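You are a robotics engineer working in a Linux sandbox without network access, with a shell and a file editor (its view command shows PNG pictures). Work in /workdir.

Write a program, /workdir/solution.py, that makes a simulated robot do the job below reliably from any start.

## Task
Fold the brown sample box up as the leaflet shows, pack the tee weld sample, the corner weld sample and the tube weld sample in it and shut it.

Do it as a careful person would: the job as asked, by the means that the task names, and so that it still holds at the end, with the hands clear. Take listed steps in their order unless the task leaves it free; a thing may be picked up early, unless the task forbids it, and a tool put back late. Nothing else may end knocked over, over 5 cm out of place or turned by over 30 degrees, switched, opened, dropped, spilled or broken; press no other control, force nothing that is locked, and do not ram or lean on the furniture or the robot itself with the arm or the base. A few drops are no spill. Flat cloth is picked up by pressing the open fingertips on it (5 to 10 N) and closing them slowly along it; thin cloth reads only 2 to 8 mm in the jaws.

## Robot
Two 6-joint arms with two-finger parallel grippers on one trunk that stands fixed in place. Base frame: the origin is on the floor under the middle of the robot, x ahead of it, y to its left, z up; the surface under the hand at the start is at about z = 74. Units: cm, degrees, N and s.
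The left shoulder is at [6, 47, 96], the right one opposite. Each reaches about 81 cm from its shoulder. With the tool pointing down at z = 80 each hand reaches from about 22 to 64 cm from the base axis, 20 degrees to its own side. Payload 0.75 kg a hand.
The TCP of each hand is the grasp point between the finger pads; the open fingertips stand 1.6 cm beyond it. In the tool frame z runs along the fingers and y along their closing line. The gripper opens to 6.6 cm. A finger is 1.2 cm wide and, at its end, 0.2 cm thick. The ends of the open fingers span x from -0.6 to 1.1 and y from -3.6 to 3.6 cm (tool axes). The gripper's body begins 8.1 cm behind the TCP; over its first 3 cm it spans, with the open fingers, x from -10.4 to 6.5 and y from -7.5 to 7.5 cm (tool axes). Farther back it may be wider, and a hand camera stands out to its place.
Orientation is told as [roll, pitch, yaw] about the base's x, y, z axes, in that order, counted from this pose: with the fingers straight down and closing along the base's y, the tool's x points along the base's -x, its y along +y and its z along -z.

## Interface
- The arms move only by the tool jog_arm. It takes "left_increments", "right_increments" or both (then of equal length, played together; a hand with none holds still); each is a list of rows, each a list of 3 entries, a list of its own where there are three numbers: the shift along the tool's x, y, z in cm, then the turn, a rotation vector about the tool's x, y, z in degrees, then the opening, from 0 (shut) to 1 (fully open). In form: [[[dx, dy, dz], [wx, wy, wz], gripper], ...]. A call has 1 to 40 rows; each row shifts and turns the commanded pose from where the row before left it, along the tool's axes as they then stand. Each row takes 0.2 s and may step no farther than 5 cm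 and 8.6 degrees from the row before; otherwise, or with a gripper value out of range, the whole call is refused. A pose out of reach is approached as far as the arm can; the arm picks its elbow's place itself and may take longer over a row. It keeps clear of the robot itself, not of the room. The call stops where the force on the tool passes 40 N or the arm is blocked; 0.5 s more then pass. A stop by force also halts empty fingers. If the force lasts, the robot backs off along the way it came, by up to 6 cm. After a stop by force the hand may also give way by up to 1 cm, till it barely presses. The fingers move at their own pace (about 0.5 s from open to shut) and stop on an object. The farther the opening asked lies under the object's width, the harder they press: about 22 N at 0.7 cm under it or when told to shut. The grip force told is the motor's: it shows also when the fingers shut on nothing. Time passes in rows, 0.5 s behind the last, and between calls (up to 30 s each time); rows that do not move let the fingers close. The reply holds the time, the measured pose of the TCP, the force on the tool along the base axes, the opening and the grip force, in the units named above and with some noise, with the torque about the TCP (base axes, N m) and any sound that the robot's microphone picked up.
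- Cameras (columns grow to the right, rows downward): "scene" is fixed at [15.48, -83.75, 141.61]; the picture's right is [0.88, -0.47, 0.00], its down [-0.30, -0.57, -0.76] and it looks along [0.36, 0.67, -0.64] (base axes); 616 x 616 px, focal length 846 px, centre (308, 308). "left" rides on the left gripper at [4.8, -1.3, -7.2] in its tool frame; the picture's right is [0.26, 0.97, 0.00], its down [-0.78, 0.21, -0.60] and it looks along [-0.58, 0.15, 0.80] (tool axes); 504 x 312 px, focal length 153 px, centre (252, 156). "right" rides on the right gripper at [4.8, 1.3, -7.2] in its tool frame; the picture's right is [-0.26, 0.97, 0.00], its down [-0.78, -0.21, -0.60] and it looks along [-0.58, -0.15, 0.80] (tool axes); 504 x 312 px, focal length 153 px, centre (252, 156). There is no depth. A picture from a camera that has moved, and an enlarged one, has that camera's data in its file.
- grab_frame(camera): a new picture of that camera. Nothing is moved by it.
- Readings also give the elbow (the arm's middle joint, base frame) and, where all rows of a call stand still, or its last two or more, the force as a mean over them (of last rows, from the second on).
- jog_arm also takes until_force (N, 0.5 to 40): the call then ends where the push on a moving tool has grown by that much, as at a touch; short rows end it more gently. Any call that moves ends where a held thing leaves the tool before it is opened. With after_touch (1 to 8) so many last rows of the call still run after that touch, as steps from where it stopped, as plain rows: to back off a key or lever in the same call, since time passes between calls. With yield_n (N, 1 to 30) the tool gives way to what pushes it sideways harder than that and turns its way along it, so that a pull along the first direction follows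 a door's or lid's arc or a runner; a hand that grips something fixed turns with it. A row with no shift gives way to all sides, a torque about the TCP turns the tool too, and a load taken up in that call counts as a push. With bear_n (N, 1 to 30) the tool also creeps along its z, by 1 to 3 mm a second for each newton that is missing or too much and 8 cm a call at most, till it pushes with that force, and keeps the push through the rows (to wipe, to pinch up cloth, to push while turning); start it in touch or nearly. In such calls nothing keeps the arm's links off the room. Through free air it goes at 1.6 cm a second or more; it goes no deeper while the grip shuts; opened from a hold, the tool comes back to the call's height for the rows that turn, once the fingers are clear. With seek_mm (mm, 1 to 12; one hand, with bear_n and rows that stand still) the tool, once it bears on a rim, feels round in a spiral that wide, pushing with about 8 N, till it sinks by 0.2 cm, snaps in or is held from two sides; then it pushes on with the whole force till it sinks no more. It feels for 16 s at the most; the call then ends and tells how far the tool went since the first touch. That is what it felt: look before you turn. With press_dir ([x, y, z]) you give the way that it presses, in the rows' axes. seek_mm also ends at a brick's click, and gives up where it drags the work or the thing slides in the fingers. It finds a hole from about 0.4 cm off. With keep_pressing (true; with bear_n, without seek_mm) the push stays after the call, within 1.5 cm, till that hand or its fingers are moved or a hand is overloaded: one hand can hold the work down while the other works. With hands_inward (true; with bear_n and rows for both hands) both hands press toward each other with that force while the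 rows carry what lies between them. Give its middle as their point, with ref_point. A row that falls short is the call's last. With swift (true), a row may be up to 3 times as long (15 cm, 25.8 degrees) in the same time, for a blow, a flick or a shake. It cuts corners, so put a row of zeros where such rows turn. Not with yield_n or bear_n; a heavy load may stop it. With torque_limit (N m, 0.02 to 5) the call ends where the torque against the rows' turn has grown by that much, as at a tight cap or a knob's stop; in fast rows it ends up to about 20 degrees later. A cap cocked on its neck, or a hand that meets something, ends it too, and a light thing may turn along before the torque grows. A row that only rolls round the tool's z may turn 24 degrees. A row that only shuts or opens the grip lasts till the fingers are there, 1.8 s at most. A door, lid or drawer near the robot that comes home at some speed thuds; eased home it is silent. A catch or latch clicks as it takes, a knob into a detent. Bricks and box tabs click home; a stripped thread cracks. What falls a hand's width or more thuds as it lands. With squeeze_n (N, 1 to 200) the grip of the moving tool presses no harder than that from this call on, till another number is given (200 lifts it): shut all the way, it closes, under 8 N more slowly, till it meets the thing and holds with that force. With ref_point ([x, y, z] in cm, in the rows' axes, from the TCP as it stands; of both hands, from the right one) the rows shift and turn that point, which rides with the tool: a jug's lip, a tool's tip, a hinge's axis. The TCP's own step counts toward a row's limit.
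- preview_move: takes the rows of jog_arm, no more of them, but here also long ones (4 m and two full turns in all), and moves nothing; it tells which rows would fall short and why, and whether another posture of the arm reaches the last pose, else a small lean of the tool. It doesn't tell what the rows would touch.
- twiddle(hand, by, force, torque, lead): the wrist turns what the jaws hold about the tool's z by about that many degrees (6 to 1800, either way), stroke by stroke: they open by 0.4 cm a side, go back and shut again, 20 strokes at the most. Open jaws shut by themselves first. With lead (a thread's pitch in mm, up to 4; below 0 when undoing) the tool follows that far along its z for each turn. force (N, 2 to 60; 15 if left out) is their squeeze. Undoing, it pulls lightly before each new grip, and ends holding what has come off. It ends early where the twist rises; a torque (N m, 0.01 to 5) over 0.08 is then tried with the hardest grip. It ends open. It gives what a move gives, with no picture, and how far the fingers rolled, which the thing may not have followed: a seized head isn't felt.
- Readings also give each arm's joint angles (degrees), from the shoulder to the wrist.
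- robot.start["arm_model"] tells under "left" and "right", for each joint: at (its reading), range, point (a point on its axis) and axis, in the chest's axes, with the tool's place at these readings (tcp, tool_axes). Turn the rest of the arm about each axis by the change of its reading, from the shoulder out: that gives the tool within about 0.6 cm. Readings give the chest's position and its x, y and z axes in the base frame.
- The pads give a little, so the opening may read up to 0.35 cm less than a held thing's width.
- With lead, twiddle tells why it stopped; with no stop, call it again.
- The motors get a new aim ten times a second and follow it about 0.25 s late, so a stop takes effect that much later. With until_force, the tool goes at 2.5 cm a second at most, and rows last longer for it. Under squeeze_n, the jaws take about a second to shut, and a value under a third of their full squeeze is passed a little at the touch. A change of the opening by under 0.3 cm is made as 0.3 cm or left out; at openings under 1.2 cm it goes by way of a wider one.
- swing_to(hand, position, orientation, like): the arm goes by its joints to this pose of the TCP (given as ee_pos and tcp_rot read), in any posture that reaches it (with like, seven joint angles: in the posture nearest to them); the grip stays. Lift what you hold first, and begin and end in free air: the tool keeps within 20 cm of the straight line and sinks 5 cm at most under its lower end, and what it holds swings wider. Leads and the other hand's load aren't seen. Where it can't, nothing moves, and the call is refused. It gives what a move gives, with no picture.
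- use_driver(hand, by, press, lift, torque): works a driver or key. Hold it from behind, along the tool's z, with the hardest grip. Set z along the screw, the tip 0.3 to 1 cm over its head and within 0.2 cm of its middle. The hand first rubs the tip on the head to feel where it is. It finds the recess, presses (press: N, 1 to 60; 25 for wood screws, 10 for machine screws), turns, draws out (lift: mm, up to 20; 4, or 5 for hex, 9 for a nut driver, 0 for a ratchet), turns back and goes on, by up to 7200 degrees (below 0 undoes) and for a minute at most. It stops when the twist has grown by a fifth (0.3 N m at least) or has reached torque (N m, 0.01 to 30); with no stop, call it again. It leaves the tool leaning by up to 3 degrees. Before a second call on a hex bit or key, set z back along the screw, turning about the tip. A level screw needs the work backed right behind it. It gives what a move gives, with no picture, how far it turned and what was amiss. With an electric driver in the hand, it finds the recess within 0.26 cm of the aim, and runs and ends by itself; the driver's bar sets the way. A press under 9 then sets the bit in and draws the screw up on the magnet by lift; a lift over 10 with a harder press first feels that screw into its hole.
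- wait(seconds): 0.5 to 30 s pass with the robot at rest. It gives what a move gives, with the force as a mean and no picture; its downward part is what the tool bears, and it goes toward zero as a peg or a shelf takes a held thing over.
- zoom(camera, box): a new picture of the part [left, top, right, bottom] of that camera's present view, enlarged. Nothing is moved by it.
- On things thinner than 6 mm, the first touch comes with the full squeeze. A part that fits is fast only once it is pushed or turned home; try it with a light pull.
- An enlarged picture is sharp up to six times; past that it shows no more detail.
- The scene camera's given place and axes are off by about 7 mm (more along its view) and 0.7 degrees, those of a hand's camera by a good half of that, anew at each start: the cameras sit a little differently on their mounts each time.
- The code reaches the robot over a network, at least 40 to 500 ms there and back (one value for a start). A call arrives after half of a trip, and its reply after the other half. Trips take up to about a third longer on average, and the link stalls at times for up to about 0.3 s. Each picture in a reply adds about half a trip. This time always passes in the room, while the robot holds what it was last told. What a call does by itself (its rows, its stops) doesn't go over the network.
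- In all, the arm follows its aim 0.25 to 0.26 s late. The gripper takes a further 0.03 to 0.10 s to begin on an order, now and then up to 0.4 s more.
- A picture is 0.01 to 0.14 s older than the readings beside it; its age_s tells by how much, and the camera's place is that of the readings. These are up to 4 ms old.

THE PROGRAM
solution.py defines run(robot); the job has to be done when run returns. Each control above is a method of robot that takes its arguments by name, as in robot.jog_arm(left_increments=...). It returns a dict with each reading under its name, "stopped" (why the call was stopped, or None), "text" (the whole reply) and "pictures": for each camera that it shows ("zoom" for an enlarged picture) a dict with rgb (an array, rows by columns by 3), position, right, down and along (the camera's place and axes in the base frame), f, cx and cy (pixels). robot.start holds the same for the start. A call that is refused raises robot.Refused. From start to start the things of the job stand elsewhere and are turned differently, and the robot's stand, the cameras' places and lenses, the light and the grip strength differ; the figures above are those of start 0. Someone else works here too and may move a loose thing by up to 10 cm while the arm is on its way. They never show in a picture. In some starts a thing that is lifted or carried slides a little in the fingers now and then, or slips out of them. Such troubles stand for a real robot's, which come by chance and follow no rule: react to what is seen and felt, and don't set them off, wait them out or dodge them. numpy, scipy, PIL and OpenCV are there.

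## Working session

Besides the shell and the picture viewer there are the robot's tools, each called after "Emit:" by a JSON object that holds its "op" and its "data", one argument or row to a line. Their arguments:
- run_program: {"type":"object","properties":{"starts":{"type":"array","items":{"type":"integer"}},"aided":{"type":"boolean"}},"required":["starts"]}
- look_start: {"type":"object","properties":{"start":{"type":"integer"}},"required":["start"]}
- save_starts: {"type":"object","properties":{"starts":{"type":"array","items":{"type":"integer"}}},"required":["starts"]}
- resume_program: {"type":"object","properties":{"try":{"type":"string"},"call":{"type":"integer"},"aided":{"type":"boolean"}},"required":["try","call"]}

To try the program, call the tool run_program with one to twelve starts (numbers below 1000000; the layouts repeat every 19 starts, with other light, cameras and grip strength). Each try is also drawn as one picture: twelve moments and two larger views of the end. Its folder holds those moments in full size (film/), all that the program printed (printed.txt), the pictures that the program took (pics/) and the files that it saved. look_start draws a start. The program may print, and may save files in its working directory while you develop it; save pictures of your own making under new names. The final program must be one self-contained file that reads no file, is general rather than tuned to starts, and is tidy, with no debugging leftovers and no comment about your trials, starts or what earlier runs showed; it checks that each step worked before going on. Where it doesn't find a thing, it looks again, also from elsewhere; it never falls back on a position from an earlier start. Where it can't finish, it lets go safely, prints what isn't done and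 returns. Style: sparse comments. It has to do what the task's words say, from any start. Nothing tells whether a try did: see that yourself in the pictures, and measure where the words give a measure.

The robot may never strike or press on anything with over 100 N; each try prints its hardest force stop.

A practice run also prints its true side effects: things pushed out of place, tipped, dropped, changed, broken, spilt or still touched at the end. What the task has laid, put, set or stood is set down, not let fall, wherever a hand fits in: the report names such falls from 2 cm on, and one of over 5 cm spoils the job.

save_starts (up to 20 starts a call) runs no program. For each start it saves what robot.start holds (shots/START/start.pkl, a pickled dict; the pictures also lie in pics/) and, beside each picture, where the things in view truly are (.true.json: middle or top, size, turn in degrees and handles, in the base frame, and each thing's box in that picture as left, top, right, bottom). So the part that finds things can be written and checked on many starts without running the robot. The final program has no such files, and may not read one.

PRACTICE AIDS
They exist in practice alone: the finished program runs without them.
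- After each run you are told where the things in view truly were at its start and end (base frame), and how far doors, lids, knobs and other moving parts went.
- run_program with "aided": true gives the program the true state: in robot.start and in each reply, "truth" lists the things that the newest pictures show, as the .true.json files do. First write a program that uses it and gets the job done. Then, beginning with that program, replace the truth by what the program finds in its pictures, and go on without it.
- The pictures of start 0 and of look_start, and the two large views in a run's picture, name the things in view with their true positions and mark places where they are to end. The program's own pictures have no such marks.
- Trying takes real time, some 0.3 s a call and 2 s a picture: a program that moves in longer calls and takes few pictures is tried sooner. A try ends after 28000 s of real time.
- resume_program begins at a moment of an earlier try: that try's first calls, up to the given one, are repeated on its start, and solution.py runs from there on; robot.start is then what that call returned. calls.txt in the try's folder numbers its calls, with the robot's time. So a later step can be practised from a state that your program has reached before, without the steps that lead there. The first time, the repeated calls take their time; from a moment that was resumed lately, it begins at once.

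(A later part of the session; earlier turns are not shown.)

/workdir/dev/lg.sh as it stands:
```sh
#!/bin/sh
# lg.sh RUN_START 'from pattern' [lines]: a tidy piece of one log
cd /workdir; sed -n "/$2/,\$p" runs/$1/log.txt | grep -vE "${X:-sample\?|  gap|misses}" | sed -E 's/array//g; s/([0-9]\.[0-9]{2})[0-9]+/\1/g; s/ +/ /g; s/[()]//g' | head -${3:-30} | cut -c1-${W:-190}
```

```bash
cd /workdir && W=220 dev/lg.sh 104_start205 'CHECKPOINT fold_back' 70; echo ======; W=220 dev/lg.sh 104_start200 'CHECKPOINT fold_back' 70
```

```text
CHECKPOINT fold_back #344 t=557 real 686
share 3.0, 'right', 0, -1, 0, 90, 15, 70, 18
 look #348 t=562 447/7 bw=44/44 [ 38.4 -0.4 -36.7] err[ 0.4 -0.2 0.3]
 look #354 t=572 299/10 bw=44/44 [ 32.6 -6.1 -42.6] err[ 0.2 -0.2 -0.6]
STEP fold the wings and the flap 0
share 2.83, 'left', 55, -1, 35, 105, 0, 0.5, 12, -90, 0
 look #358 t=575 204/3 bw=44/44 lw=0/1 [ 33. -6.2 -41.9] err[ 0.6 -0.3 0.1]
 snap #364 t=585 peak bw=44/44 lw=0/105 [ 33. -6.2 -41.9] err[ 0.6 -0.4 0.1]
 look #368 t=590 188/5 bw=43/44 lid=0/-2 lw=55/54 [ 33. -6.1 -42.7] err[ 0.6 -0.3 -0.7]
STEP fold the wings and the flap 0
share 2.47, 'right', 20, 1, 55, 105, -4, 0.5, 12, -60, 315
 look #373 t=596 247/1 bw=44/44 lid=0/-2 lw=55/54 [ 32.8 -5.9 -42.9] err[ 0.4 0. -0.9]
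 snap #379 t=606 peak bw=44/40 lw=55 rw=0/104 [ 32.7 -5.8 -42.9] err[ 0.5 -0. -0.9]
 look #383 t=611 194/2 bw=39/40 lw=55 rw=55/52 [ 32.6 -5.8 -42.4] err[ 0.5 -0. -0.4]
STEP fold the wings and the flap 0
share 3.0, 'left', -20, -1, 35, 70, 4, 0.5, 12, -30, 0
 look #388 t=617 311/2 bw=39/40 lw=55/54 rw=53/52 [ 32.5 -5.9 -42.6] err[ 0.4 -0.3 -0.6]
 snap #394 t=627 peak bw=39/39 lid=0/3 lw=55/54 rw=53/52 fl=0/67 [ 32.4 -5.9 -42.6] err[ 0.3 -0.2 -0.6]
 look #398 t=631 267/3 bw=39/40 lw=55 rw=53/52 fl=35/33 [ 32.5 -5.9 -42.3] err[ 0.4 -0.2 -0.3]
CHECKPOINT leaves24 #398 t=631 real 772
STEP fold the wings and the flap 0
share 2.47, 'right', Plane-8.77, 1, -30,, 90, 22, 70, 18
 look #403 t=636 259/19 bw=42/40 lw=58/54 rw=52/52 fl=35/33 [ 32.4 -5.8 -43.6] err[ 0.3 -0. -1.6]
 snap #406 t=643 down [2.5 0.87] bw=42/40 lw=58/54 rw=52/52 fl=35/32 base=42 [ 32.4 -5.8 -43.6] err[-0.6 -1.1 -1.6] TILT 40
 snap #408 t=650 peak [-2.6 0.8] bw=42/40 lw=58/172 rw=52/52 fl=35/32 base=42 [ 32.4 -5.8 -43.6] err[-0.6 -0.7 -1.6] TILT 40
 look #412 t=653 294/30 bw=37/40 lw=99/98 rw=53/52 fl=35/32 base=37 [ 32.7 -6.1 -42.3] err[-0.4 -1. -0.3] TILT 40
STEP fold the wings and the flap 0
share 2.68, 'right', Plane8.77, -1, 30,, 120, 15, 70, 18
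 look #416 t=657 494/0 bw=39/40 lw=101/98 rw=56/52 fl=33/32 base=39 [ 32.6 -6.3 -42.5] err[-0.5 -1.2 -0.5] TILT 40
 snap #419 t=661 down [2.83 0.7 ] bw=39/40 lw=101/98 rw=56/52 fl=33/32 base=39 [ 32.6 -6.3 -42.5] err[-0.5 -1.2 -0.5] TILT 40
 snap #421 t=669 peak [-2.53 0.77] bw=39/40 lw=101/98 rw=56/172 fl=33/32 base=39 [ 32.6 -6.3 -42.5] err[-0.2 -1.2 -0.5] TILT 40
 look #425 t=672 525/1 bw=39/40 lw=101/98 rw=103/98 fl=32/32 base=39 [ 32.3 -6. -42.5] err[-0.5 -1.2 -0.5] TILT 40
STEP fold the wings and the flap 0
share 3.0, 'left', Plane0.0, 1, -10,, 0, 15, -70, 18
 look #429 t=675 499/0 bw=40/40 lw=102/98 rw=104/98 fl=30/32 base=40 [ 32.3 -6. -42. ] err[-0.5 -1.2 -0. ] TILT 40
 snap #432 t=681 down [2.91 0.73] bw=40/40 lw=102/98 rw=104/98 fl=30/6 base=40 [ 32.3 -6. -42. ] err[-0.5 -1.2 -0. ] TILT 40
 snap #434 t=687 peak [-0.81 1.45] bw=40/40 lw=102/98 rw=104/98 fl=30/19 base=40 [ 32.3 -6. -42. ] err[-0.5 -1.2 -0. ] TILT 40
 look #438 t=690 515/0 bw=40/40 lw=102/98 rw=105/98 fl=20/19 base=40 [ 32.2 -6.2 -42.1] err[-0.5 -1.2 -0.1] TILT 40
STEP fold the wings and the flap 1
share 3.0, 'right', 0, 180, 10, 45, 180, 15, 70, 18
 look #442 t=694 589/1 bw=39/40 lw=102/98 rw=103/98 fl=21/19 base=40 [ 32.3 -6.3 -42. ] err[-0.4 -1.3 0. ] TILT 40
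 look #446 t=700 351/14 bw=41/42 lw=102/98 rw=108/98 fl=21/19 [ 32.2 -6.5 -42.4] err[ 0.5 -0.4 -0.4]
share 3.0, 'left', -20, -1, 35, 70, 4, 0.5, 12, 30, 315
 look #450 t=703 343/8 bw=43/42 lw=102/98 rw=106/98 fl=18/19 [ 32. -6.2 -43.1] err[ 0.3 -0.1 -1.1]
 snap #456 t=713 peak bw=43/41 lid=0/2 lw=102/98 rw=106/98 fl=18/68 [ 32. -6.1 -43.1] err[ 0.4 0. -1.1]
 look #460 t=717 263/8 bw=42/42 lw=102/98 rw=105/98 fl=35/34 [ 31.9 -6.2 -42.8] err[ 0.3 -0.1 -0.8]
STEP fold the wings and the flap 2
share 3.0, 'left', Plane0.0, 1, -10,, 240, 15, -70, 18
 look #465 t=722 414/5 bw=42/42 lw=102/98 rw=104/98 fl=39/34 [ 32. -6.4 -42.1] err[ 0.4 -0.1 -0.1]
 snap #468 t=730 down [2.88 0.73] bw=42/42 lw=102/98 rw=104/98 fl=39/6 base=42 [ 32. -6.4 -42.1] err[-0.7 -1.4 -0.1] TILT 42
 snap #470 t=736 peak [-1.46 1.17] bw=42/42 lw=102/98 rw=104/98 fl=39/20 base=42 [ 32. -6.4 -42.1] err[-0.7 -1.4 -0.1] TILT 42
 look #474 t=739 504/0 bw=41/42 lw=102/98 rw=104/98 fl=19/20 base=41 [ 32.1 -6.3 -42.2] err[-0.5 -1.3 -0.2] TILT 42
STEP fold the wings and the flap 3
share 3.0, 'right', 4, 180, 10, 45, 180, 15, 70, 18
 look #478 t=744 586/1 bw=41/42 lw=102/98 rw=103/98 fl=21/20 base=41 [ 32.2 -6.3 -42. ] err[-0.4 -1.3 -0. ] TILT 42
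 look #482 t=749 377/9 bw=43/43 lw=102/98 rw=107/98 fl=21/20 [ 32.1 -6.5 -42.4] err[ 0.5 -0.3 -0.4]
share 3.0, 'left', -20, -1, 35, 70, 4, 0.5, 12, 60, 45
 look #486 t=754 365/3 bw=43/43 lw=102/98 rw=106/98 fl=19/20 [ 32. -6.4 -42.5] err[ 0.4 -0.2 -0.5]
 snap #492 t=764 peak bw=43/42 lid=0/1 lw=102/98 rw=106/98 fl=19/69 [ 32. -6.3 -42.5] err[ 0.4 -0.1 -0.5]
 look #496 t=768 298/6 bw=43/42 lw=102 rw=106 fl=35/33 [ 32. -6.5 -42.4] err[ 0.4 -0.3 -0.4]
STEP fold the wings and the flap 4
share 3.0, 'left', Plane0.0, 1, -10,, 0, 15, -70, 18
 look #501 t=774 483/22 bw=44/42 lw=102/98 rw=106/98 fl=38/33 [ 32.1 -6.3 -42.4] err[ 0.5 -0. -0.4]
 snap #504 t=781 down [3.11 0.75] bw=44/42 lw=102/98 rw=106/98 fl=38/6 base=44 [ 32.1 -6.3 -42.4] err[-0.7 -1.4 -0.4] TILT 42
 snap #506 t=787 peak [-1. 1.29] bw=44/42 lw=102/98 rw=106/98 fl=38/20 base=44 [ 32.1 -6.3 -42.4] err[-0.7 -1.4 -0.4] TILT 42
 look #510 t=791 511/0 bw=42/42 lw=102/98 rw=105/98 fl=21/20 base=42 [ 32. -6.3 -42.4] err[-0.6 -1.2 -0.4] TILT 42
GAVE UP could not fold the wings and the flap
 snap #511 t=791 bw=42/42 lw=102/98 rw=105/98 fl=21/20 base=42 [ 32. -6.3 -42.4] err[-0.6 -1.2 -0.4] TILT 42
======
CHECKPOINT fold_back #335 t=680 real 755
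share 3.0, 'right', 0, 1, 0, 90, 15, 70, 18
 look #339 t=686 376/3 bw=45/45 [ 39. -1.1 -36.8] err[0.3 0.3 1.2]
 look #345 t=698 374/3 bw=44/44 [ 35.6 2.8 -12.4] err[0.3 0.3 0.6]
STEP fold the wings and the flap 0
share 3.0, 'left', 42, -1, 55, 105, 0, 0.5, 12, -30, 0
 look #349 t=704 259/7 bw=43/44 lw=0/1 [ 35.5 2.7 -12.7] err[0.2 0.2 0.3]
 snap #355 t=718 peak bw=43/43 lw=0/104 [ 35.5 2.4 -12.7] err[0.2 0.1 1.3]
 look #359 t=723 310/4 bw=43/42 lw=58/55 base=1 [ 35.4 2.5 -13.3] err[0.1 0.2 0.7]
STEP fold the wings and the flap 0
share 1.25, 'left', 55, 1, 55, 105, 0, 0.5, 12, -30, 0
 look #363 t=729 326/4 bw=43/42 lw=58 base=1 [ 35.4 2.5 -13.2] err[0.1 0.2 0.8]
 snap #367 t=739 peak bw=43/39 lid=0/-1 lw=58 rw=0/104 base=1 [ 35.2 2.5 -13.2] err[0. 0.2 0.8]
 look #371 t=744 380/4 bw=40/40 lid=0/-1 lw=59 rw=50/55 base=2 [ 35.3 2.5 -12.9] err[0.1 0.2 0.1]
STEP fold the wings and the flap 0
share 2.97, 'left', 0, -1, 35, 70, -4, 0.5, 12, 60, 45
 look #376 t=753 239/4 bw=38/40 lid=0/-1 lw=60/55 rw=49/55 [ 35.5 2.6 -13. ] err[ 0.3 0.3 -0. ]
 snap #382 t=766 peak bw=38/37 lid=0/2 lw=60/55 rw=49/55 fl=0/67 [ 35.6 2.4 -13. ] err[ 0.4 0.2 -0. ]
 look #386 t=770 237/3 bw=38/37 lw=60/55 rw=50 fl=27/34 [ 35.3 2.5 -12.3] err[0.1 0.3 0.7]
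CHECKPOINT leaves24 #386 t=770 real 854
STEP fold the wings and the flap 0
share 3.0, 'left', Plane-8.77, 1, 0,, 210, 15, 70, 18
 look #391 t=779 349/17 bw=38/37 lw=59/55 rw=50/55 fl=28/34 [ 35.4 2.2 -12. ] err[0.2 0.2 1. ]
 snap #394 t=787 down [2.84 0.69] bw=38/38 lw=59/55 rw=50/55 fl=28/34 base=38 [ 35.4 2.2 -12. ] err[-0.1 -1.1 1. ] TILT 38
 snap #396 t=795 peak [-2.18 0.65] bw=38/38 lw=59/169 rw=50/55 fl=28/34 base=38 [ 35.4 2.2 -12. ] err[-0.1 -1.1 1. ] TILT 38
 look #400 t=799 395/6 bw=38/38 lw=95/98 rw=50/55 fl=30/34 base=38 [ 36. 2.2 -12.2] err[ 0.1 -0.9 0.8] TILT 38
STEP fold the wings and the flap 0
share 3.0, 'left', Plane8.77, 1, 10,, 210, 15, 70, 18
 look #404 t=805 419/3 bw=38/38 lw=96 rw=53/55 fl=32/34 base=38 [ 36. 2.1 -12.4] err[ 0.1 -1. 0.6] TILT 38
 snap #407 t=812 down [2.79 0.69] bw=38/38 lw=96/98 rw=53/55 fl=32/34 base=38 [ 36. 2.1 -12.4] err[ 0.1 -1. 0.6] TILT 38
 snap #409 t=820 peak [-2.62 0.74] bw=38/38 lw=96/98 rw=53/167 fl=32/34 base=38 [ 36. 2.1 -12.4] err[ 0.4 -1. 0.6] TILT 39
 look #413 t=824 520/1 bw=40/39 lw=97/98 rw=106/97 fl=30/33 base=39 [ 35.5 1.9 -12. ] err[ 0. -1.1 1. ] TILT 39
STEP fold the wings and the flap 0
share 3.0, 'left', Plane0.0, -1, 0,, 210, 15, 70, 18
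 look #417 t=829 456/4 bw=40/39 lw=98/98 rw=106/97 fl=31/33 base=39 [ 35.5 1.8 -12.2] err[ 0. -1.2 0.8] TILT 39
 snap #420 t=837 down [2.77 0.63] bw=40/40 lw=98/98 rw=106/97 fl=31/8 base=40 [ 35.5 1.8 -12.2] err[ 0. -1. 0.8] TILT 40
 snap #422 t=843 peak [-1.23 1.45] bw=40/40 lw=98/98 rw=106/97 fl=31/20 base=40 [ 35.5 1.8 -12.2] err[ 0. -1. 0.8] TILT 40
 look #426 t=848 487/3 bw=39/40 lw=99/98 rw=106/97 fl=20/20 base=39 [ 35.5 1.3 -12. ] err[ 0.1 -1. 1. ] TILT 40
STEP fold the wings and the flap 1
share 3.0, 'left', 0, 180, 10, 135, 270, 15, 70, 18
 look #430 t=854 534/8 bw=40/40 lw=95/98 rw=104/97 fl=20/20 base=40 [ 35.4 1.3 -12.1] err[ 0. -1. 0.9] TILT 40
 look #434 t=862 399/21 bw=41/41 lw=97/98 rw=103/97 fl=20 [ 35.3 1.2 -12.4] err[0.2 0.3 0.6]
share 3.0, 'left', 0, -1, 35, 70, -4, 0.5, 12, -30, 45
 look #438 t=867 273/3 bw=41/41 lw=97/98 rw=101/97 fl=18/20 [ 35.3 1.3 -11.8] err[0.2 0.2 0.2]
 snap #444 t=880 peak bw=41/40 lid=0/2 lw=97/98 rw=101/97 fl=18/68 [ 35.1 1.4 -11.8] err[0. 0.4 0.2]
 look #448 t=884 277/2 bw=40/40 lw=97/98 rw=101 fl=32/34 [ 35.2 1.2 -11.6] err[0.2 0.3 0.4]
STEP fold the wings and the flap 2
share 3.0, 'left', Plane0.0, -1, 0,, 300, 15, 70, 18
 look #453 t=894 498/0 bw=40/40 lw=99/98 rw=101/97 fl=36/34 [ 35.2 1. -11.7] err[0.2 0.2 0.3]
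 snap #456 t=903 down [2.76 0.65] bw=40/40 lw=99/98 rw=101/97 fl=36/9 base=40 [ 35.2 1. -11.7] err[-0.2 -1.4 0.3] TILT 40
 snap #458 t=910 peak [-1.57 1.3 ] bw=40/40 lw=99/98 rw=101/97 fl=36/22 base=40 [ 35.2 1. -11.7] err[-0.2 -1.4 0.3] TILT 40
 look #462 t=914 576/4 bw=40/41 lw=100/98 rw=101/97 fl=27/22 base=40 [ 35.3 0.9 -11.7] err[ 0. -1. 1.3] TILT 41
STEP fold the wings and the flap 3
share 3.0, 'left', Plane0.0, 1, 0,, 210, 15, 70, 18
 look #466 t=921 504/10 bw=39/41 lw=101/98 rw=103/97 fl=24/22 base=39 [ 35.4 0.9 -11.9] err[ 0.1 -1. 1.1] TILT 41
 snap #469 t=928 down [2.72 0.67] bw=39/41 lw=101/98 rw=103/97 fl=24/22 base=39 [ 35.4 0.9 -11.9] err[ 0.1 -0.9 1.1] TILT 41
 STOP 470 stopped in row 13 left hand: the force on the tool passed its limit at 40 N the readings are from after the stop; th
TROUBLE fold the wings and the flap a hand was stopped: stopped in row 13 left hand: the force on the tool passed its limit at 40 N the readings are from after the stop; the commanded pose is now the measured one
 snap #471 t=933 bw=39/42 lw=101/98 rw=103/97 fl=24/30 base=39 [ 35.4 0.9 -11.9] err[0.3 1.3 0.1] TILT 42
 look #476 t=939 411/169 bw=27/42 lw=101/98 rw=101/97 fl=67/30 base=31 [ 35.6 -0.4 -12.3] err[ 0.5 0. -0.3] TILT 42
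 look #476 t=939 WIDE 653/4 bw=42/42 lw=101/98 rw=104/97 fl=32/30 base=42 [ 35.1 -1.4 -11.7] err[ 0. -1. 0.3] TILT 42
share 3.0, 'left', 0, 180, 10, 135, 240, 15, -70, 18
 look #480 t=947 415/9 bw=41/42 lw=98/98 rw=102/97 fl=29 base=41 [ 35.1 -1.6 -11.1] err[ 0. -1.2 0.9] TILT 42
 look #484 t=954 313/7 bw=42/42 lw=98/98 rw=101/97 fl=26 [ 35. -1.7 -11.4] err[0.2 0.2 0.6]
share 3.0, 'right', 4, -1, 0, 180, 15, 70, 18
 look #488 t=960 278/4 bw=42/42 lw=98/98 rw=105/97 fl=27 [ 35.1 -1.7 -11.9] err[0.3 0.2 0.1]
 look #494 t=972 307/21 bw=41/42 lw=98/98 rw=105/97 fl=27 [ 35.7 2.8 -12.5] err[ 0.2 0.1 -0.5]
STEP fold the wings and the flap 4
share 3.0, 'left', Plane0.0, 1, 0,, 300, 15, 70, 18
 look #498 t=978 543/0 bw=42/42 lw=98/98 rw=102/97 fl=28/30 [ 35.8 3. -11.7] err[0.3 0.3 0.3]
```

```bash
cd /workdir && cat src/e_job.py
```

```text
# ---------------------------------------------------------------- moving about and looking

OTHER = {'left': 'right', 'right': 'left'}
NO_PUSH = (0, 0, 0)


def tool(facing, lean=0., towards=0.):
    """Fingers down with the hand's camera on the side `facing`, the hand then leant over `towards`; both are bearings."""
    return turn(vec(-sin(towards), cos(towards), 0) * lean) @ rz(facing + 180) @ DOWN


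def lowest(R):
    """How far a corner of the shut fingertips hangs below their middle."""
    return 0.5 * abs(R[2, 0]) + 0.2 * abs(R[2, 1])


def apart(a, b):
    """The least gap between two sets of balls, over any leading axes."""
    far = (a[..., :3]**2).sum(-1)[..., None] + (b[..., :3]**2).sum(-1)[..., None, :] - 2 * a[..., :3] @ b[..., :3].swapaxes(-1, -2)
    return (np.sqrt(np.maximum(far, 0)) - a[..., 3:] - b[..., None, :, 3]).min((-1, -2), initial=99)


def as_balls(points, radius=0.3):
    return np.concatenate([points, np.full((*points.shape[:-1], 1), radius)], -1)


def in_step(free):
    """The quickest way through a table of which steps of two routes may be held at once, or None."""
    ways = {(0, 0): [(0, 0)]}
    for i, j in np.argwhere(free):
        before = [ways[k] for k in ((i - 1, j - 1), (i - 1, j), (i, j - 1)) if k in ways]
        if before:
            ways[i, j] = min(before, key=len) + [(i, j)]
    return ways.get((free.shape[0] - 1, free.shape[1] - 1))


def any_angle(name, low, high):
    return [{name: a} for a in range(low, high + 1, 8)]


class Ways:
    """All kinds of a hand's way through waypoints (p, R, opening, push) in the box's axes, and what each kind costs.
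    check picks the waypoints to try for room; card gives, for each of them, points of card that go along."""

    def __init__(self, way, cost, *choices, check=slice(None), card=np.zeros((1, 0, 3))):
        self.way, self.kinds, self.card = way, list(product(*choices)), card
        self.cost = np.array([cost(*kind) for kind in self.kinds], float)
        ways = [way(*kind) for kind in self.kinds]
        self.p, self.R, self.grip, self.push = (np.array([[point[i] for point in way] for way in ways], float)[:, check] for i in range(4))


def tip_holds(spots, away):
    """The shut fingertips press the card on the table."""
    def way(spot, lean, towards, facing):
        R = tool(away + towards + facing, lean, away + towards)
        return [(vec(*spot, 2 * HALF_CARD + lowest(R) + z), R, 0, -force * UP) for z, force in ((5, 0), (1, 0), (0, 0), (0, 16))]

    return Ways(way, lambda spot, lean, towards, facing: 0.005 * lean - 0.3 * cos(facing),
                spots, (12, 26, 40), range(-90, 91, 30), range(0, 360, 45), check=slice(-1, None))


def watch_way(side, distance, facing, lean):
    return [(MIDDLE + bearing(side) * distance + UP * 16, tool(side + facing, lean, side), 1, NO_PUSH)]


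WATCHES = Ways(watch_way, lambda side, distance, facing, lean: distance / 16 - lean / 60 + 0.3 * (facing == 0),
               range(0, 360, 30), (15, 22, 29, 38), (0, 70, -70), (0, 18))


class Bench:
    def __init__(self, robot):
        self.robot, self.rig, self.rng = robot, Rig(robot), np.random.default_rng(0)
        self.box = self.anchor = self.holding = self.scene = None
        self.leaflet, self.table, self.sightings, self.surveyed = np.zeros((0, 4)), None, [], []
        self.samples, self.places, self.doubts, self.locked = {}, {}, [], []
        self.whim, self.press = 0, 7

    def inland(self, points):
        """How far points lie within the table's edges."""
        return -(points[..., :2] @ self.table[:, :2].T + self.table[:, 2]).max(-1)

    def room(self, bodies):
        """Clearance of an arm from the table, the robot's stand and the leaflet."""
        (x, y, z, radius), foot = np.moveaxis(bodies, -1, 0), self.rig['left'].shoulder
        stand = np.hypot(np.maximum(x - 17.5, 0), np.maximum(z - 83.5, 0)) - radius
        post = np.hypot(np.hypot(x - foot[0], np.abs(y) - foot[1]), np.maximum(z - foot[2] - 2, 0)) - 10.5 - radius
        return np.min([stand.min((-1, -2)), post[..., :len(HAND_BALLS)].min((-1, -2)), (z - radius)[..., 0, 6:].min(-1) - TABLE,
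                       apart(bodies[..., 0, :, :], self.leaflet)], 0)

    def card_balls(self, box=None, above=-1):
        points = (box or self.box).spots() if self.box else np.zeros((0, 3))
        return as_balls(points[points[:, 2] > TABLE + above])

    def postures(self, hand, ways):
        """The kinds of a way that a hand can take, the arm's balls along each, and the margin that each leaves."""
        arm, B = self.rig[hand], self.box.axes
        q = arm.solve(self.box.world(ways.p), B @ ways.R)
        ease = arm.ease(q).min(1) * (np.abs(np.diff(q, axis=1)) < (120, 120, 120, 60, 120, 120)).all((1, 2))
        kinds = np.flatnonzero(ease > 0)
        q, push = q[kinds], ways.push[kinds] @ B.T
        bodies, ease = arm.bodies(q, ways.grip[kinds], push), np.minimum(ease[kinds], arm.ease(arm.commanded(q, push)).min(1) + 2)
        backing = np.where(push[..., 2] < -5, self.inland(self.box.world(ways.p[kinds])) - 1, 99)
        beside = apart(bodies[:, :, 0, 6:], as_balls(self.box.world(ways.card)))
        room = np.concatenate([self.room(some) for some in np.array_split(bodies, len(bodies) // 60 + 1)])
        margins = np.min([ease / 4, room.min(1), backing.min(1), beside.min(1)], 0)
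        return kinds[margins > 0], bodies[margins > 0], margins[margins > 0]

    def share(self, ways, holds=None, touching=False, hands=HANDS):
        """The margin, the working hand, the kind of its way and that of the other hand's hold, at their best; or None."""
        best, choice = -np.inf, None
        for hand in hands:
            kinds, swept, margins = self.postures(hand, ways)
            costs = ways.cost[kinds] - 0.1 * np.minimum(margins, 6) + self.whim * self.rng.random(len(kinds))
            margins, spots, rooms, prices = np.minimum(margins, 3), [0], np.array([3]), 0
            if holds and len(kinds):
                spots, held, rooms = self.postures(OTHER[hand], holds)
                held, prices = held[:, -1], holds.cost[spots] + self.whim * self.rng.random(len(spots))
                if not touching:
                    rooms = np.min([rooms] + [apart(held[:, 0], card) + spare for card, spare in (
                        (self.card_balls(above=1), 1.5), (self.card_balls(above=6), 0.7), (as_balls(self.box.world(ways.card.reshape(-1, 3))), -3))], 0)
                if self.holding and self.holding[0] != hand:
                    p, R = self.holding[1][-1][:2]
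                    prices = prices - ((length(holds.p[spots, -1] - p) < 0.01) & (np.abs(holds.R[spots, -1] - R).max((1, 2)) < 0.01))
            for i in np.argsort(costs - margins)[:10 * bool(len(spots))]:
                least = np.minimum(rooms, margins[i])
                if holds and (least - prices).max() - costs[i] > best:
                    least = np.minimum(least, apart(held, np.concatenate(swept[i], 1)).min(1))
                scores = np.where(least > 0, least - prices - costs[i], -np.inf)
                k = scores.argmax()
                if scores[k] > best:
                    best, choice = scores[k], (least[k], hand, ways.kinds[kinds[i]], holds and holds.kinds[spots[k]])
        return choice

    def agree(self, *plan):
        choice = self.share(*plan)
        if not choice:
            raise Cramped(*plan)
        note('share', choice)
        return choice[1:]

    def route(self, arm, p, R, rise, back):
        """Joint angles along a way that goes up and out to the arm's own side, across by the joints, and back down."""
        def leg(p, R, near):
            top = vec(*p[:2], max(p[2], TABLE + rise))
            return [arm.ik(point, R, near) for point in [p] + [top] * int(top[2] > p[2]) + [top + vec(0, arm.side * back, 0)] * (back > 0)]

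        knots = leg(*arm.goal, arm.q + arm.offset) + leg(p, R, arm.solve(p, R))[::-1]
        if any(q is None for q in knots):
            return None
        route = knots[:1]
        for a, b in zip(knots, knots[1:]):
            P, Q = arm.fk(np.linspace(a, b, 5))
            n = max(length(np.diff(P, axis=0)).max(), length(turn_of(Q[:-1].swapaxes(1, 2) @ Q[1:])).max() / 3.5)
            route += list(np.linspace(a, b, int(np.ceil(n)) + 1)[1:])
        return np.array(route)

    def routes(self, hand, goal, card):
        """A hand's routes that keep clear of the room and the card, with the arm's balls along them."""
        arm, found = self.rig[hand], []
        if goal is None:
            return [([None], arm.bodies(arm.q + arm.offset, arm.grip, arm.push)[None])]
        for back in (0, 7, 15):
            clear = []
            for rise in (0, 7, 10, 14, 19, 25):
                route = self.route(arm, *goal[:2], rise, back) if len(clear) < 2 else None
                if route is not None:
                    balls = arm.bodies(route, max(arm.grip, goal[2]))
                    gaps = np.c_[self.room(balls) - 1, apart(balls[:, 0], card) - 1, balls[:, 0, 0, 2] - TABLE - 5, arm.ease(route) / 4 - 1]
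                    if (gaps > np.minimum(np.minimum(gaps[0], gaps[-1]), 0.5) - 0.4).all():
                        clear.append((route, balls))
            found += clear
        return found

    def travel(self, **goals):
        """Takes hands through free air to (p, R, opening), given in the base frame."""
        card, best = self.card_balls(), None
        pairs = product(*[self.routes(h, goals.get(h), card) for h in HANDS])
        for (left, a), (right, b) in sorted(pairs, key=lambda pair: max(len(route) for route, _ in pair)):
            if best is None or max(len(left), len(right)) < len(best):
                gaps = apart(a[:, None], b).min(-1)
                steps = in_step(gaps > min(2.5, gaps[0, 0] - 0.3, gaps[-1, -1] - 0.3))
                if steps and (best is None or len(steps) < len(best)):
                    best = [{'left': left[i], 'right': right[j]} for i, j in steps]
        if best is None:
            raise Trouble('there is no free way for the hands')
        self.rig.play({h: [(*self.rig[h].fk(step[h]), goals[h][2], np.zeros(3)) for step in best[1:] or best] for h in goals}, free=True, swift=True)

    def aside(self, hand):
        side = self.rig[hand].side
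        return vec(28, 32 * side, TABLE + 20), tool(80 * side), 1

    def reach(self, **goals):
        """Like travel, but where no way is free the hands draw back first."""
        try:
            self.travel(**goals)
        except Trouble as trouble:
            if 'free way' not in str(trouble):
                raise
            self.travel(**{h: self.aside(h) for h in goals})
            self.travel(**goals)

    def hover(self, **goals):
        self.reach(**{h: (self.box.world(p), self.box.axes @ R, grip) for h, (p, R, grip, *_) in goals.items()})

    def go(self, step=1.5, spin=6., free=False, rest=0, gently=False, **ways):
        """Moves hands through waypoints (p, R, opening, push) given in the box's axes; None keeps a value."""
        B = self.box.axes
        maps = (self.box.world, lambda R: B @ R, float, lambda f: B @ vec(*f))
        ways = {h: [[None if v is None else f(v) for v, f in zip(point, maps)] for point in (way if isinstance(way, list) else [way])]
                for h, way in ways.items()}
        self.rig.move(ways, step, spin, free, rest, gently=gently)
        if self.anchor:  # the card goes along with the fingertip that holds it down
            hand, before = self.anchor
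            self.anchor = (hand, self.rig[hand].pose()[0])
            self.box = Box(self.box.place + (self.anchor[1] - before) * [1, 1, 0], self.box.angles)

    def tip(self, hand):
        return self.box.local(self.rig[hand].pose()[0])

    def view(self, camera):
        arm = self.rig.arms.get(camera)
        view = View(self.robot.grab_frame(camera=camera)['pictures'][camera], arm)
        view.eye, view.axes = view.pose(arm.mount, arm.offset) if arm else self.scene or view.given
        return view

    def relook(self, hoped=()):
        """Finds the box afresh, with those angles that the step in hand has left in doubt. Gives how far off it was."""
        views, expected = [self.view(camera) for camera in (*HANDS, 'scene')], self.box.bent(dict(hoped))
        slack = [any_angle(name, int(a) - 48, int(a) + 24) for name, a in expected.angles.items() if abs(a) > 10 and name not in self.locked]
        fits = []
        for wide, first, doubts in ((False, 14, self.doubts), (True, 14, self.doubts), (False, 4, []), (True, 14, self.doubts + [STANCES] * bool(self.locked) + slack)):
            box = search_box(views, expected) if wide else expected
            doubted = {name for options in doubts or self.doubts for option in options for name in option}
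            for reaches in ((first, first // 2 + 1), (min(first, 6), 3, 2)):
                for options in doubts:
                    box = likeliest(views, [box] + [box.bent(option) for option in options])
                loose = {k: 8 if k in doubted else 2 for k in CREASES if (box.angles[k] or k in doubted) and k not in self.locked}
                box, matched, missed = place_box(views, box, loose, reaches=reaches)
            looked(self, views, box, matched, missed, wide)
            fits.append(((missed + 20) / (matched + 1), box))
            if missed < 0.15 * (matched - 50):
                break
        misfit, box = min(fits, key=lambda fit: fit[0] * (1 if fit is fits[0] else 1.3))
        if misfit > (0.45 if self.doubts or box.off(expected.place) > 1 else 1.5):
            raise Trouble('the box is not to be seen as it should be')
        self.box, self.doubts = box, []
        return box.off(expected.place)

    def let_go(self):
        if self.holding:
            hand, hold = self.holding
            shift = (self.tip(hand) - hold[-1][0]) * [1, 1, 0]
            self.anchor = self.holding = None
            self.go(**{hand: [(p + shift, *rest) for p, *rest in hold[-2::-1]]})

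    def set_up(self, ways, holds=WATCHES):
        """Shares out a step, brings one hand to its start and the other to hold or watch, and looks again."""
        hand, kind, grip = self.agree(ways, holds)
        other, start, hold = OTHER[hand], ways.way(*kind)[0], holds.way(*grip)
        if self.holding and self.holding[0] == other and all(map(np.allclose, self.holding[1][-1], hold[-1])):
            try:
                self.hover(**{hand: start})
            except Trouble:
                self.let_go()
        else:
            self.let_go()
        if not self.holding:
            self.hover(**{hand: start, other: hold[0]})
        if self.relook() > 2:
            raise Trouble('the box has moved')
        if len(hold) > 1 and not self.holding:
            self.go(**{other: hold[1]}, free=True)
            self.anchor, self.holding = (other, self.rig[other].pose()[0]), (other, hold)
            self.go(**{other: hold[2:]}, step=0.5)
        return hand, *kind

    def withdraw(self):
        """Eases off, lets go of whatever the jaws hold and takes the hands up and away."""
        self.anchor = self.holding = self.rig.carrying = None
        for h, arm in self.rig.arms.items():
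            p, R = arm.pose()
            if p[2] < TABLE + 15:
                grip = min(1, arm.gap / SPAN + 0.3) if arm.grip < 0.1 and arm.gap > 0.12 else arm.grip
                try:
                    self.rig.move({h: [(p, R, None, np.zeros(3)), (None, None, grip), (), (p - 3 * R[:, 2],), (p - 3 * R[:, 2] + 4 * UP,)]})
                except Trouble:
                    continue
        self.travel(**{h: self.aside(h) for h in HANDS})
        if self.rig.adrift:
            self.rig.restate()

    def recover(self):
        """Draws back after trouble and finds the box again; if that fails it stays in doubt."""
        self.doubts = self.doubts or [[]]
        for step in (self.withdraw, self.relook):
            try:
                step()
            except Trouble as trouble:
                note('TROUBLE in recovery', trouble)
                continue


class Surveyor(Bench):
    def sight(self, view, box):
        """Corrects a view's pose by the flat blank. Gives how surely, or None if the blank isn't where it should be."""
        pose = (view.eye, view.axes)
        _, cover, matched, missed = place_camera(view, box)
        if matched > 50 and missed < 0.12 * matched:
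            return cover
        view.eye, view.axes = pose

    def find_blank(self, views):
        best = (100, None)
        for box in blank_guesses(views):
            score = 0
            for view in views:
                pose = (view.eye, view.axes)
                _, _, matched, missed = place_camera(view, box)
                view.eye, view.axes = pose
                score += max(matched - 2 * missed, 0)
            best = max(best, (score, box), key=lambda b: b[0])
        return best[1]

    def find_things(self):
        """Finds the flat blank and the leaflet, from other places too if need be."""
        views = [View(self.robot.start['pictures'][camera], self.rig.arms.get(camera)) for camera in ('scene', *HANDS)]
        for x, y, facing in ((28, 32, 80), (28, 14, 0), (30, 36, 150), (28, 32, 80)):
            self.box = self.find_blank(views)
            if self.box:
                for view in views:
                    self.sight(view, self.box)
                self.leaflet = find_leaflet(views)
                if len(self.leaflet):
                    return
            self.travel(**{h: (vec(x, y * arm.side, TABLE + 27), tool(facing * arm.side), 1) for h, arm in self.rig.arms.items()})
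            views = [self.view(camera) for camera in ('scene', *HANDS)]
        if not self.box:
            raise Trouble('could not find the blank')

    def outlooks(self, hand, count):
        """Postures from which a hand's camera sees much of the blank, unlike each other and in a short round."""
        arm, draw = self.rig[hand], partial(self.rng.uniform, size=1500)
        R = np.array(list(map(tool, draw(-110, 110) + 90 * arm.side, draw(0, 35), draw(0, 360))))
        p = self.box.world(MIDDLE) + np.outer(draw(8, 18), UP) + rz(90 * arm.side + draw(-70, 70))[..., 0] * draw(0, 28)[:, None]
        q = arm.solve(p, R)
        fit = np.flatnonzero((arm.ease(q) > 10) & (self.room(arm.bodies(np.nan_to_num(q), 1)) > 3))
        if len(fit) < count:
            raise Trouble('the %s hand cannot look at the blank' % hand)
        rim = self.box.world(np.concatenate([panel.corners for panel in PANELS.values()]))
        d = (rim - (p + R @ arm.camera[0])[:, None]) @ R @ arm.camera[1]
        u, v = np.moveaxis(d[..., :2] / np.maximum(d[..., 2:], 0.1), -1, 0)
        seen = (np.abs(u) < 1.55) & (v > -0.97) & ((v < -0.3) | (np.abs(u) < 0.3) & (v < 0.5))
        fit = sorted(fit, key=lambda i: -(seen[i] / np.maximum(length(d[i]), 22)).sum())[:max(len(fit) // 4, count)]
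        chosen = fit[:1]
        while len(chosen) < count:
            chosen.append(max(fit, key=lambda i: length((q[chosen] - q[i]) * [2, 2, 2, 1, 1, 0.5]).min()))
        return [(p[i], R[i], 1) for i in sorted(chosen, key=lambda i: q[i, 5], reverse=bool(q[chosen, 5].mean() < arm.q[5]))]

    def survey(self, count):
        """Looks at the flat blank from several sides, which also tells how the arms and cameras truly sit."""
        before, sightings = self.view('scene'), []
        for h in HANDS:
            for i, goal in enumerate(self.outlooks(h, count)):
                self.reach(**{h: goal}, **({} if i else {OTHER[h]: self.aside(OTHER[h])}))
                view = self.view(h)
                sightings.append((view, self.sight(view, self.box), len(self.surveyed)))
        self.travel(**{h: self.aside(h) for h in HANDS})
        after = self.view('scene')
        changed = (before.kind * after.kind < 0).sum() / max(after.card.sum(), 1)
        sightings = [s for s in sightings if s[1] is not None]
        note('survey', len(sightings), changed)
        if changed > 0.02 or any(sum(s[0].arm.name == h for s in sightings) < count / 2 for h in HANDS):
            return None
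        self.sightings += sightings
        self.surveyed = calibrate(self.rig.arms, self.sightings, self.surveyed + [self.box])
        self.box, views = self.surveyed[-1], [view for view, _, _ in sightings]
        for arm in self.rig.arms.values():
            arm.goal = arm.pose()
        for view in views:
            view.eye, view.axes = view.pose(view.arm.mount, view.arm.offset)
        place_camera(after, self.box, 1.2, 1.2)
        self.scene = (after.eye, after.axes)
        return views + [after] + [self.view(h) for h in HANDS]

    def take_stock(self, count):
        for _ in range(4):
            try:
                views = self.survey(count)
                if views:
                    return views
            except Trouble as trouble:
                note('TROUBLE survey', trouble)
                self.recover()
                self.doubts = []
            self.box = self.find_blank([self.view(camera) for camera in ('scene', *HANDS)]) or self.box
        raise Trouble('could not get a steady look at the blank')

    def spot_samples(self, views, near=None):
        """Notes the samples that the views show on the table, or near a place."""
        allowed = (self.inland(GRID) > 0) & (length(GRID[..., :2]) < 80) & (gap_to(self.leaflet, GRID) > 5)
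        found = find_samples(views, self.box, allowed & (near is None or length(GRID[..., :2] - near[:2]) < 16), self.samples)
        for name, place in found.items():
            for other, old in list(self.samples.items()):
                if other not in found and length(old[:2] - place[:2]) < 2.5:
                    self.samples[other] = self.samples.get(name)
            self.samples = {k: v for k, v in self.samples.items() if v is not None}
        self.samples.update(found)
        spotted(self, views, found)
        return found
```

```bash
cd /workdir && for r in runs/099_* runs/104_*; do echo -n "$(basename $r): "; sed -n '/CHECKPOINT fold_back/,/CHECKPOINT fold_leaves/p' $r/log.txt | grep -E "snap.*(down|peak)" | sed -E 's/.* (down|peak) (\[[^]]*\])?.*fl=([0-9-]+\/[0-9-]+).*/\1\2 \3;/' | grep -v snap | tr -s ' ' | awk '{printf "%s ", $0}' | awk -F';' '{for(i=1;i<=NF;i++) if(i==1||i>5) printf "%s;", $i; print ""}' | cut -c1-200; done; sed -n 1,60p src/f_fold.py
```

```text
099_start69: peak 0/67; down[2.82 0.57] 30/33; peak[-0.69 1.34] 30/118; ;
099_start70: peak 0/67; down[2.72 0.59] 34/30; peak[-0.52 1.47] 34/109; ;
099_start71: peak 0/68; down[2.83 0.69] 33/32; peak[-0.58 1.47] 33/119; ;
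099_start72: peak 0/66; down[2.75 0.71] 30/29; peak[-0.29 1.51] 30/105; ;
099_start73: peak 0/66; down[2.76 0.72] 35/32; peak[-0.79 1.59] 35/118; ;
099_start74: peak 0/69; down[2.8 0.69] 32/33; peak[-0.62 1.53] 32/114; ;
099_start75: peak 0/68; down[2.7 0.71] 34/31; peak[-0.67 1.56] 34/111; ;
099_start76: peak 0/68; down[2.75 0.39] 34/32; peak[-0.39 1.17] 34/102; ;
099_start77: peak 0/70; down[2.85 0.76] 42/35; peak[-0.25 1.54] 42/104; ;
099_start78: 099_start79: peak 0/68; down[2.9 0.64] 37/33; peak[-0.45 1.43] 37/107; ;
099_start80: peak 0/71; down[2.9 0.73] 37/35; peak[-0.46 1.64] 37/108; ;
104_start200: peak 0/67; down[2.77 0.63] 31/8; peak[-1.23 1.45] 31/20; peak 18/68; down[2.76 0.65] 36/9; peak[-1.57 1.3 ] 36/22; down[2.72 0.67] 24/22; down[2.49 0.62] 28/10; peak[-1.82 1.29] 28/21; ;
104_start201: peak 0/69; down[2.88 0.81] 41/34; peak[-0.53 1.64] 41/107; ;
104_start202: peak 0/68; down[2.7 0.62] 28/31; peak[-0.57 1.44] 28/113; ;
104_start203: peak 0/63; down[2.75 0.49] 30/30; peak[-0.38 1.37] 30/106; ;
104_start204: peak 0/70; down[2.97 0.65] 33/33; peak[-0.39 1.42] 33/112; ;
104_start205: peak 0/67; down[2.91 0.73] 30/6; peak[-0.81 1.45] 30/19; peak 18/68; down[2.88 0.73] 39/6; peak[-1.46 1.17] 39/20; peak 19/69; down[3.11 0.75] 38/6; peak[-1. 1.29] 38/20; ;
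104_start206: peak 0/66; down[2.84 0.66] 33/33; peak[-0.48 1.44] 33/111; ;
104_start207: peak 0/66; down[2.9 0.76] 31/32; peak[-0.3 1.57] 31/108; ;
104_start208: peak 0/68; down[2.7 0.65] 30/32; peak[-0.86 1.56] 30/118; ;
104_start209: peak 0/68; down[2.61 0.51] 42/33; peak[-0.76 1.32] 42/114; ;
104_start210: 104_start211: peak 0/66; down[2.76 0.75] 32/32; peak[-0.52 1.6 ] 32/113; ;
# ---------------------------------------------------------------- the tray

SIDES = (1, -1)
FLIPS = (1, -1)
TILTS = (0, 10, -10, 20, -20)
EARS = [(name, s) for s in (-1, 1) for name in ('back ear', 'front ear')]
WALLS = {name: 88 for name in [('side', 1), ('side', -1), *EARS]}
TRAY = {name: 90 for name in ('front', 'top', 'inner', ('side', 1), ('side', -1), ('front ear', 1), ('front ear', -1))}
FRONT_STANCES = [{'front': f, 'top': t, 'inner': i} for f, t, i in product(range(35, 96, 12), range(0, 91, 15), range(0, 91, 15))]
STANCES = [{'base': 0, 'back': a} for a in range(0, 72, 8)] + [{'base': a, 'back': 0} for a in range(24, 72, 8)]
TILT_STEPS = vec(0, 14, 32, 62, 92)
DRAG_SPOTS = {'base': list(product((-6, 0, 6), (-3, 3))), 'lid': list(product((-6, 0, 6), (12, 17))), 'front': list(product((-6, 0, 6), [-7.6])),
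              ('side', -1): [(-11, 0)], ('side', 1): [(11, 0)]}


def resistance(width, angle, radius):
    """The force, at this radius, that bends a fresh crease of this width to the angle."""
    return 0.0165 * width * min(angle, 9 + 0.4 * angle) / radius


class Plane:
    """The upright plane across a crease: u runs outward from the crease, z up."""

    def __init__(self, origin, outward, flip, tilt):
        self.origin, self.outward, self.out, self.flip, self.tilt = vec(*origin, 0), outward, bearing(outward), flip, tilt
        self.floor = 0.11 + 0.5 * abs(sin(tilt))

    def __repr__(self): return 'Plane%s' % ((self.origin[0], self.flip, self.tilt),)  # debug
    def vector(self, u, z):
        return self.out * u + UP * z

    def finger(self, u, z, lean=8, gap=SPAN, push=(0, 0), outer=True):
        """The waypoint that puts the outer (or inner) fingertip at (u, z), the jaws closing in this plane."""
        R = tool(self.outward + 90 * self.flip, lean, self.outward) @ ry(self.tilt * self.flip)
        p = self.origin + self.vector(u, z) + self.vector(-cos(lean), sin(lean)) * gap / 2 * (1 if outer else -1)
        return p, R, gap / SPAN, self.vector(*push)

    def outer(self, box, arm):
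        """Where the outer fingertip is, as (u, z)."""
        p, R = arm.pose()
        tips = box.local([p + R[:, 1] * arm.gap / 2, p - R[:, 1] * arm.gap / 2]) - self.origin
        return vec(*max((tip @ self.out, tip[2]) for tip in tips))

    def under_edge(self, reach, steps):
        """The outer finger leads a panel's edge up: per step the angle, how far the tip reaches below the edge, and the push."""
        return [self.finger(reach + 0.5, z) for z in (5, self.floor)] + [
            self.finger(reach * cos(a) + 0.15 * sin(a) - 0.14 * below, self.floor + reach * sin(a) - below, push=(-force, 0)) for a, below, force in steps]

    def on_face(self, radius, angle, force=0):
        c, s = cos(angle), sin(angle)
        return self.finger(radius * c - 0.15 * s, self.floor + radius * s + 0.15 * c, push=(-force * s, force * c))


def plane_ways(way, origins, outward, tilts=TILTS, check=slice(None, None, 2), dislike=0.04):
    planes = [Plane(origin, outward, flip, tilt) for origin, flip, tilt in product(origins, FLIPS, tilts)]
    return Ways(way, lambda plane: abs(plane.tilt) * dislike, planes, check=check)


class Folder(Surveyor):
    def pick_edge(self, hand, plane, reach, angle, force):
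```

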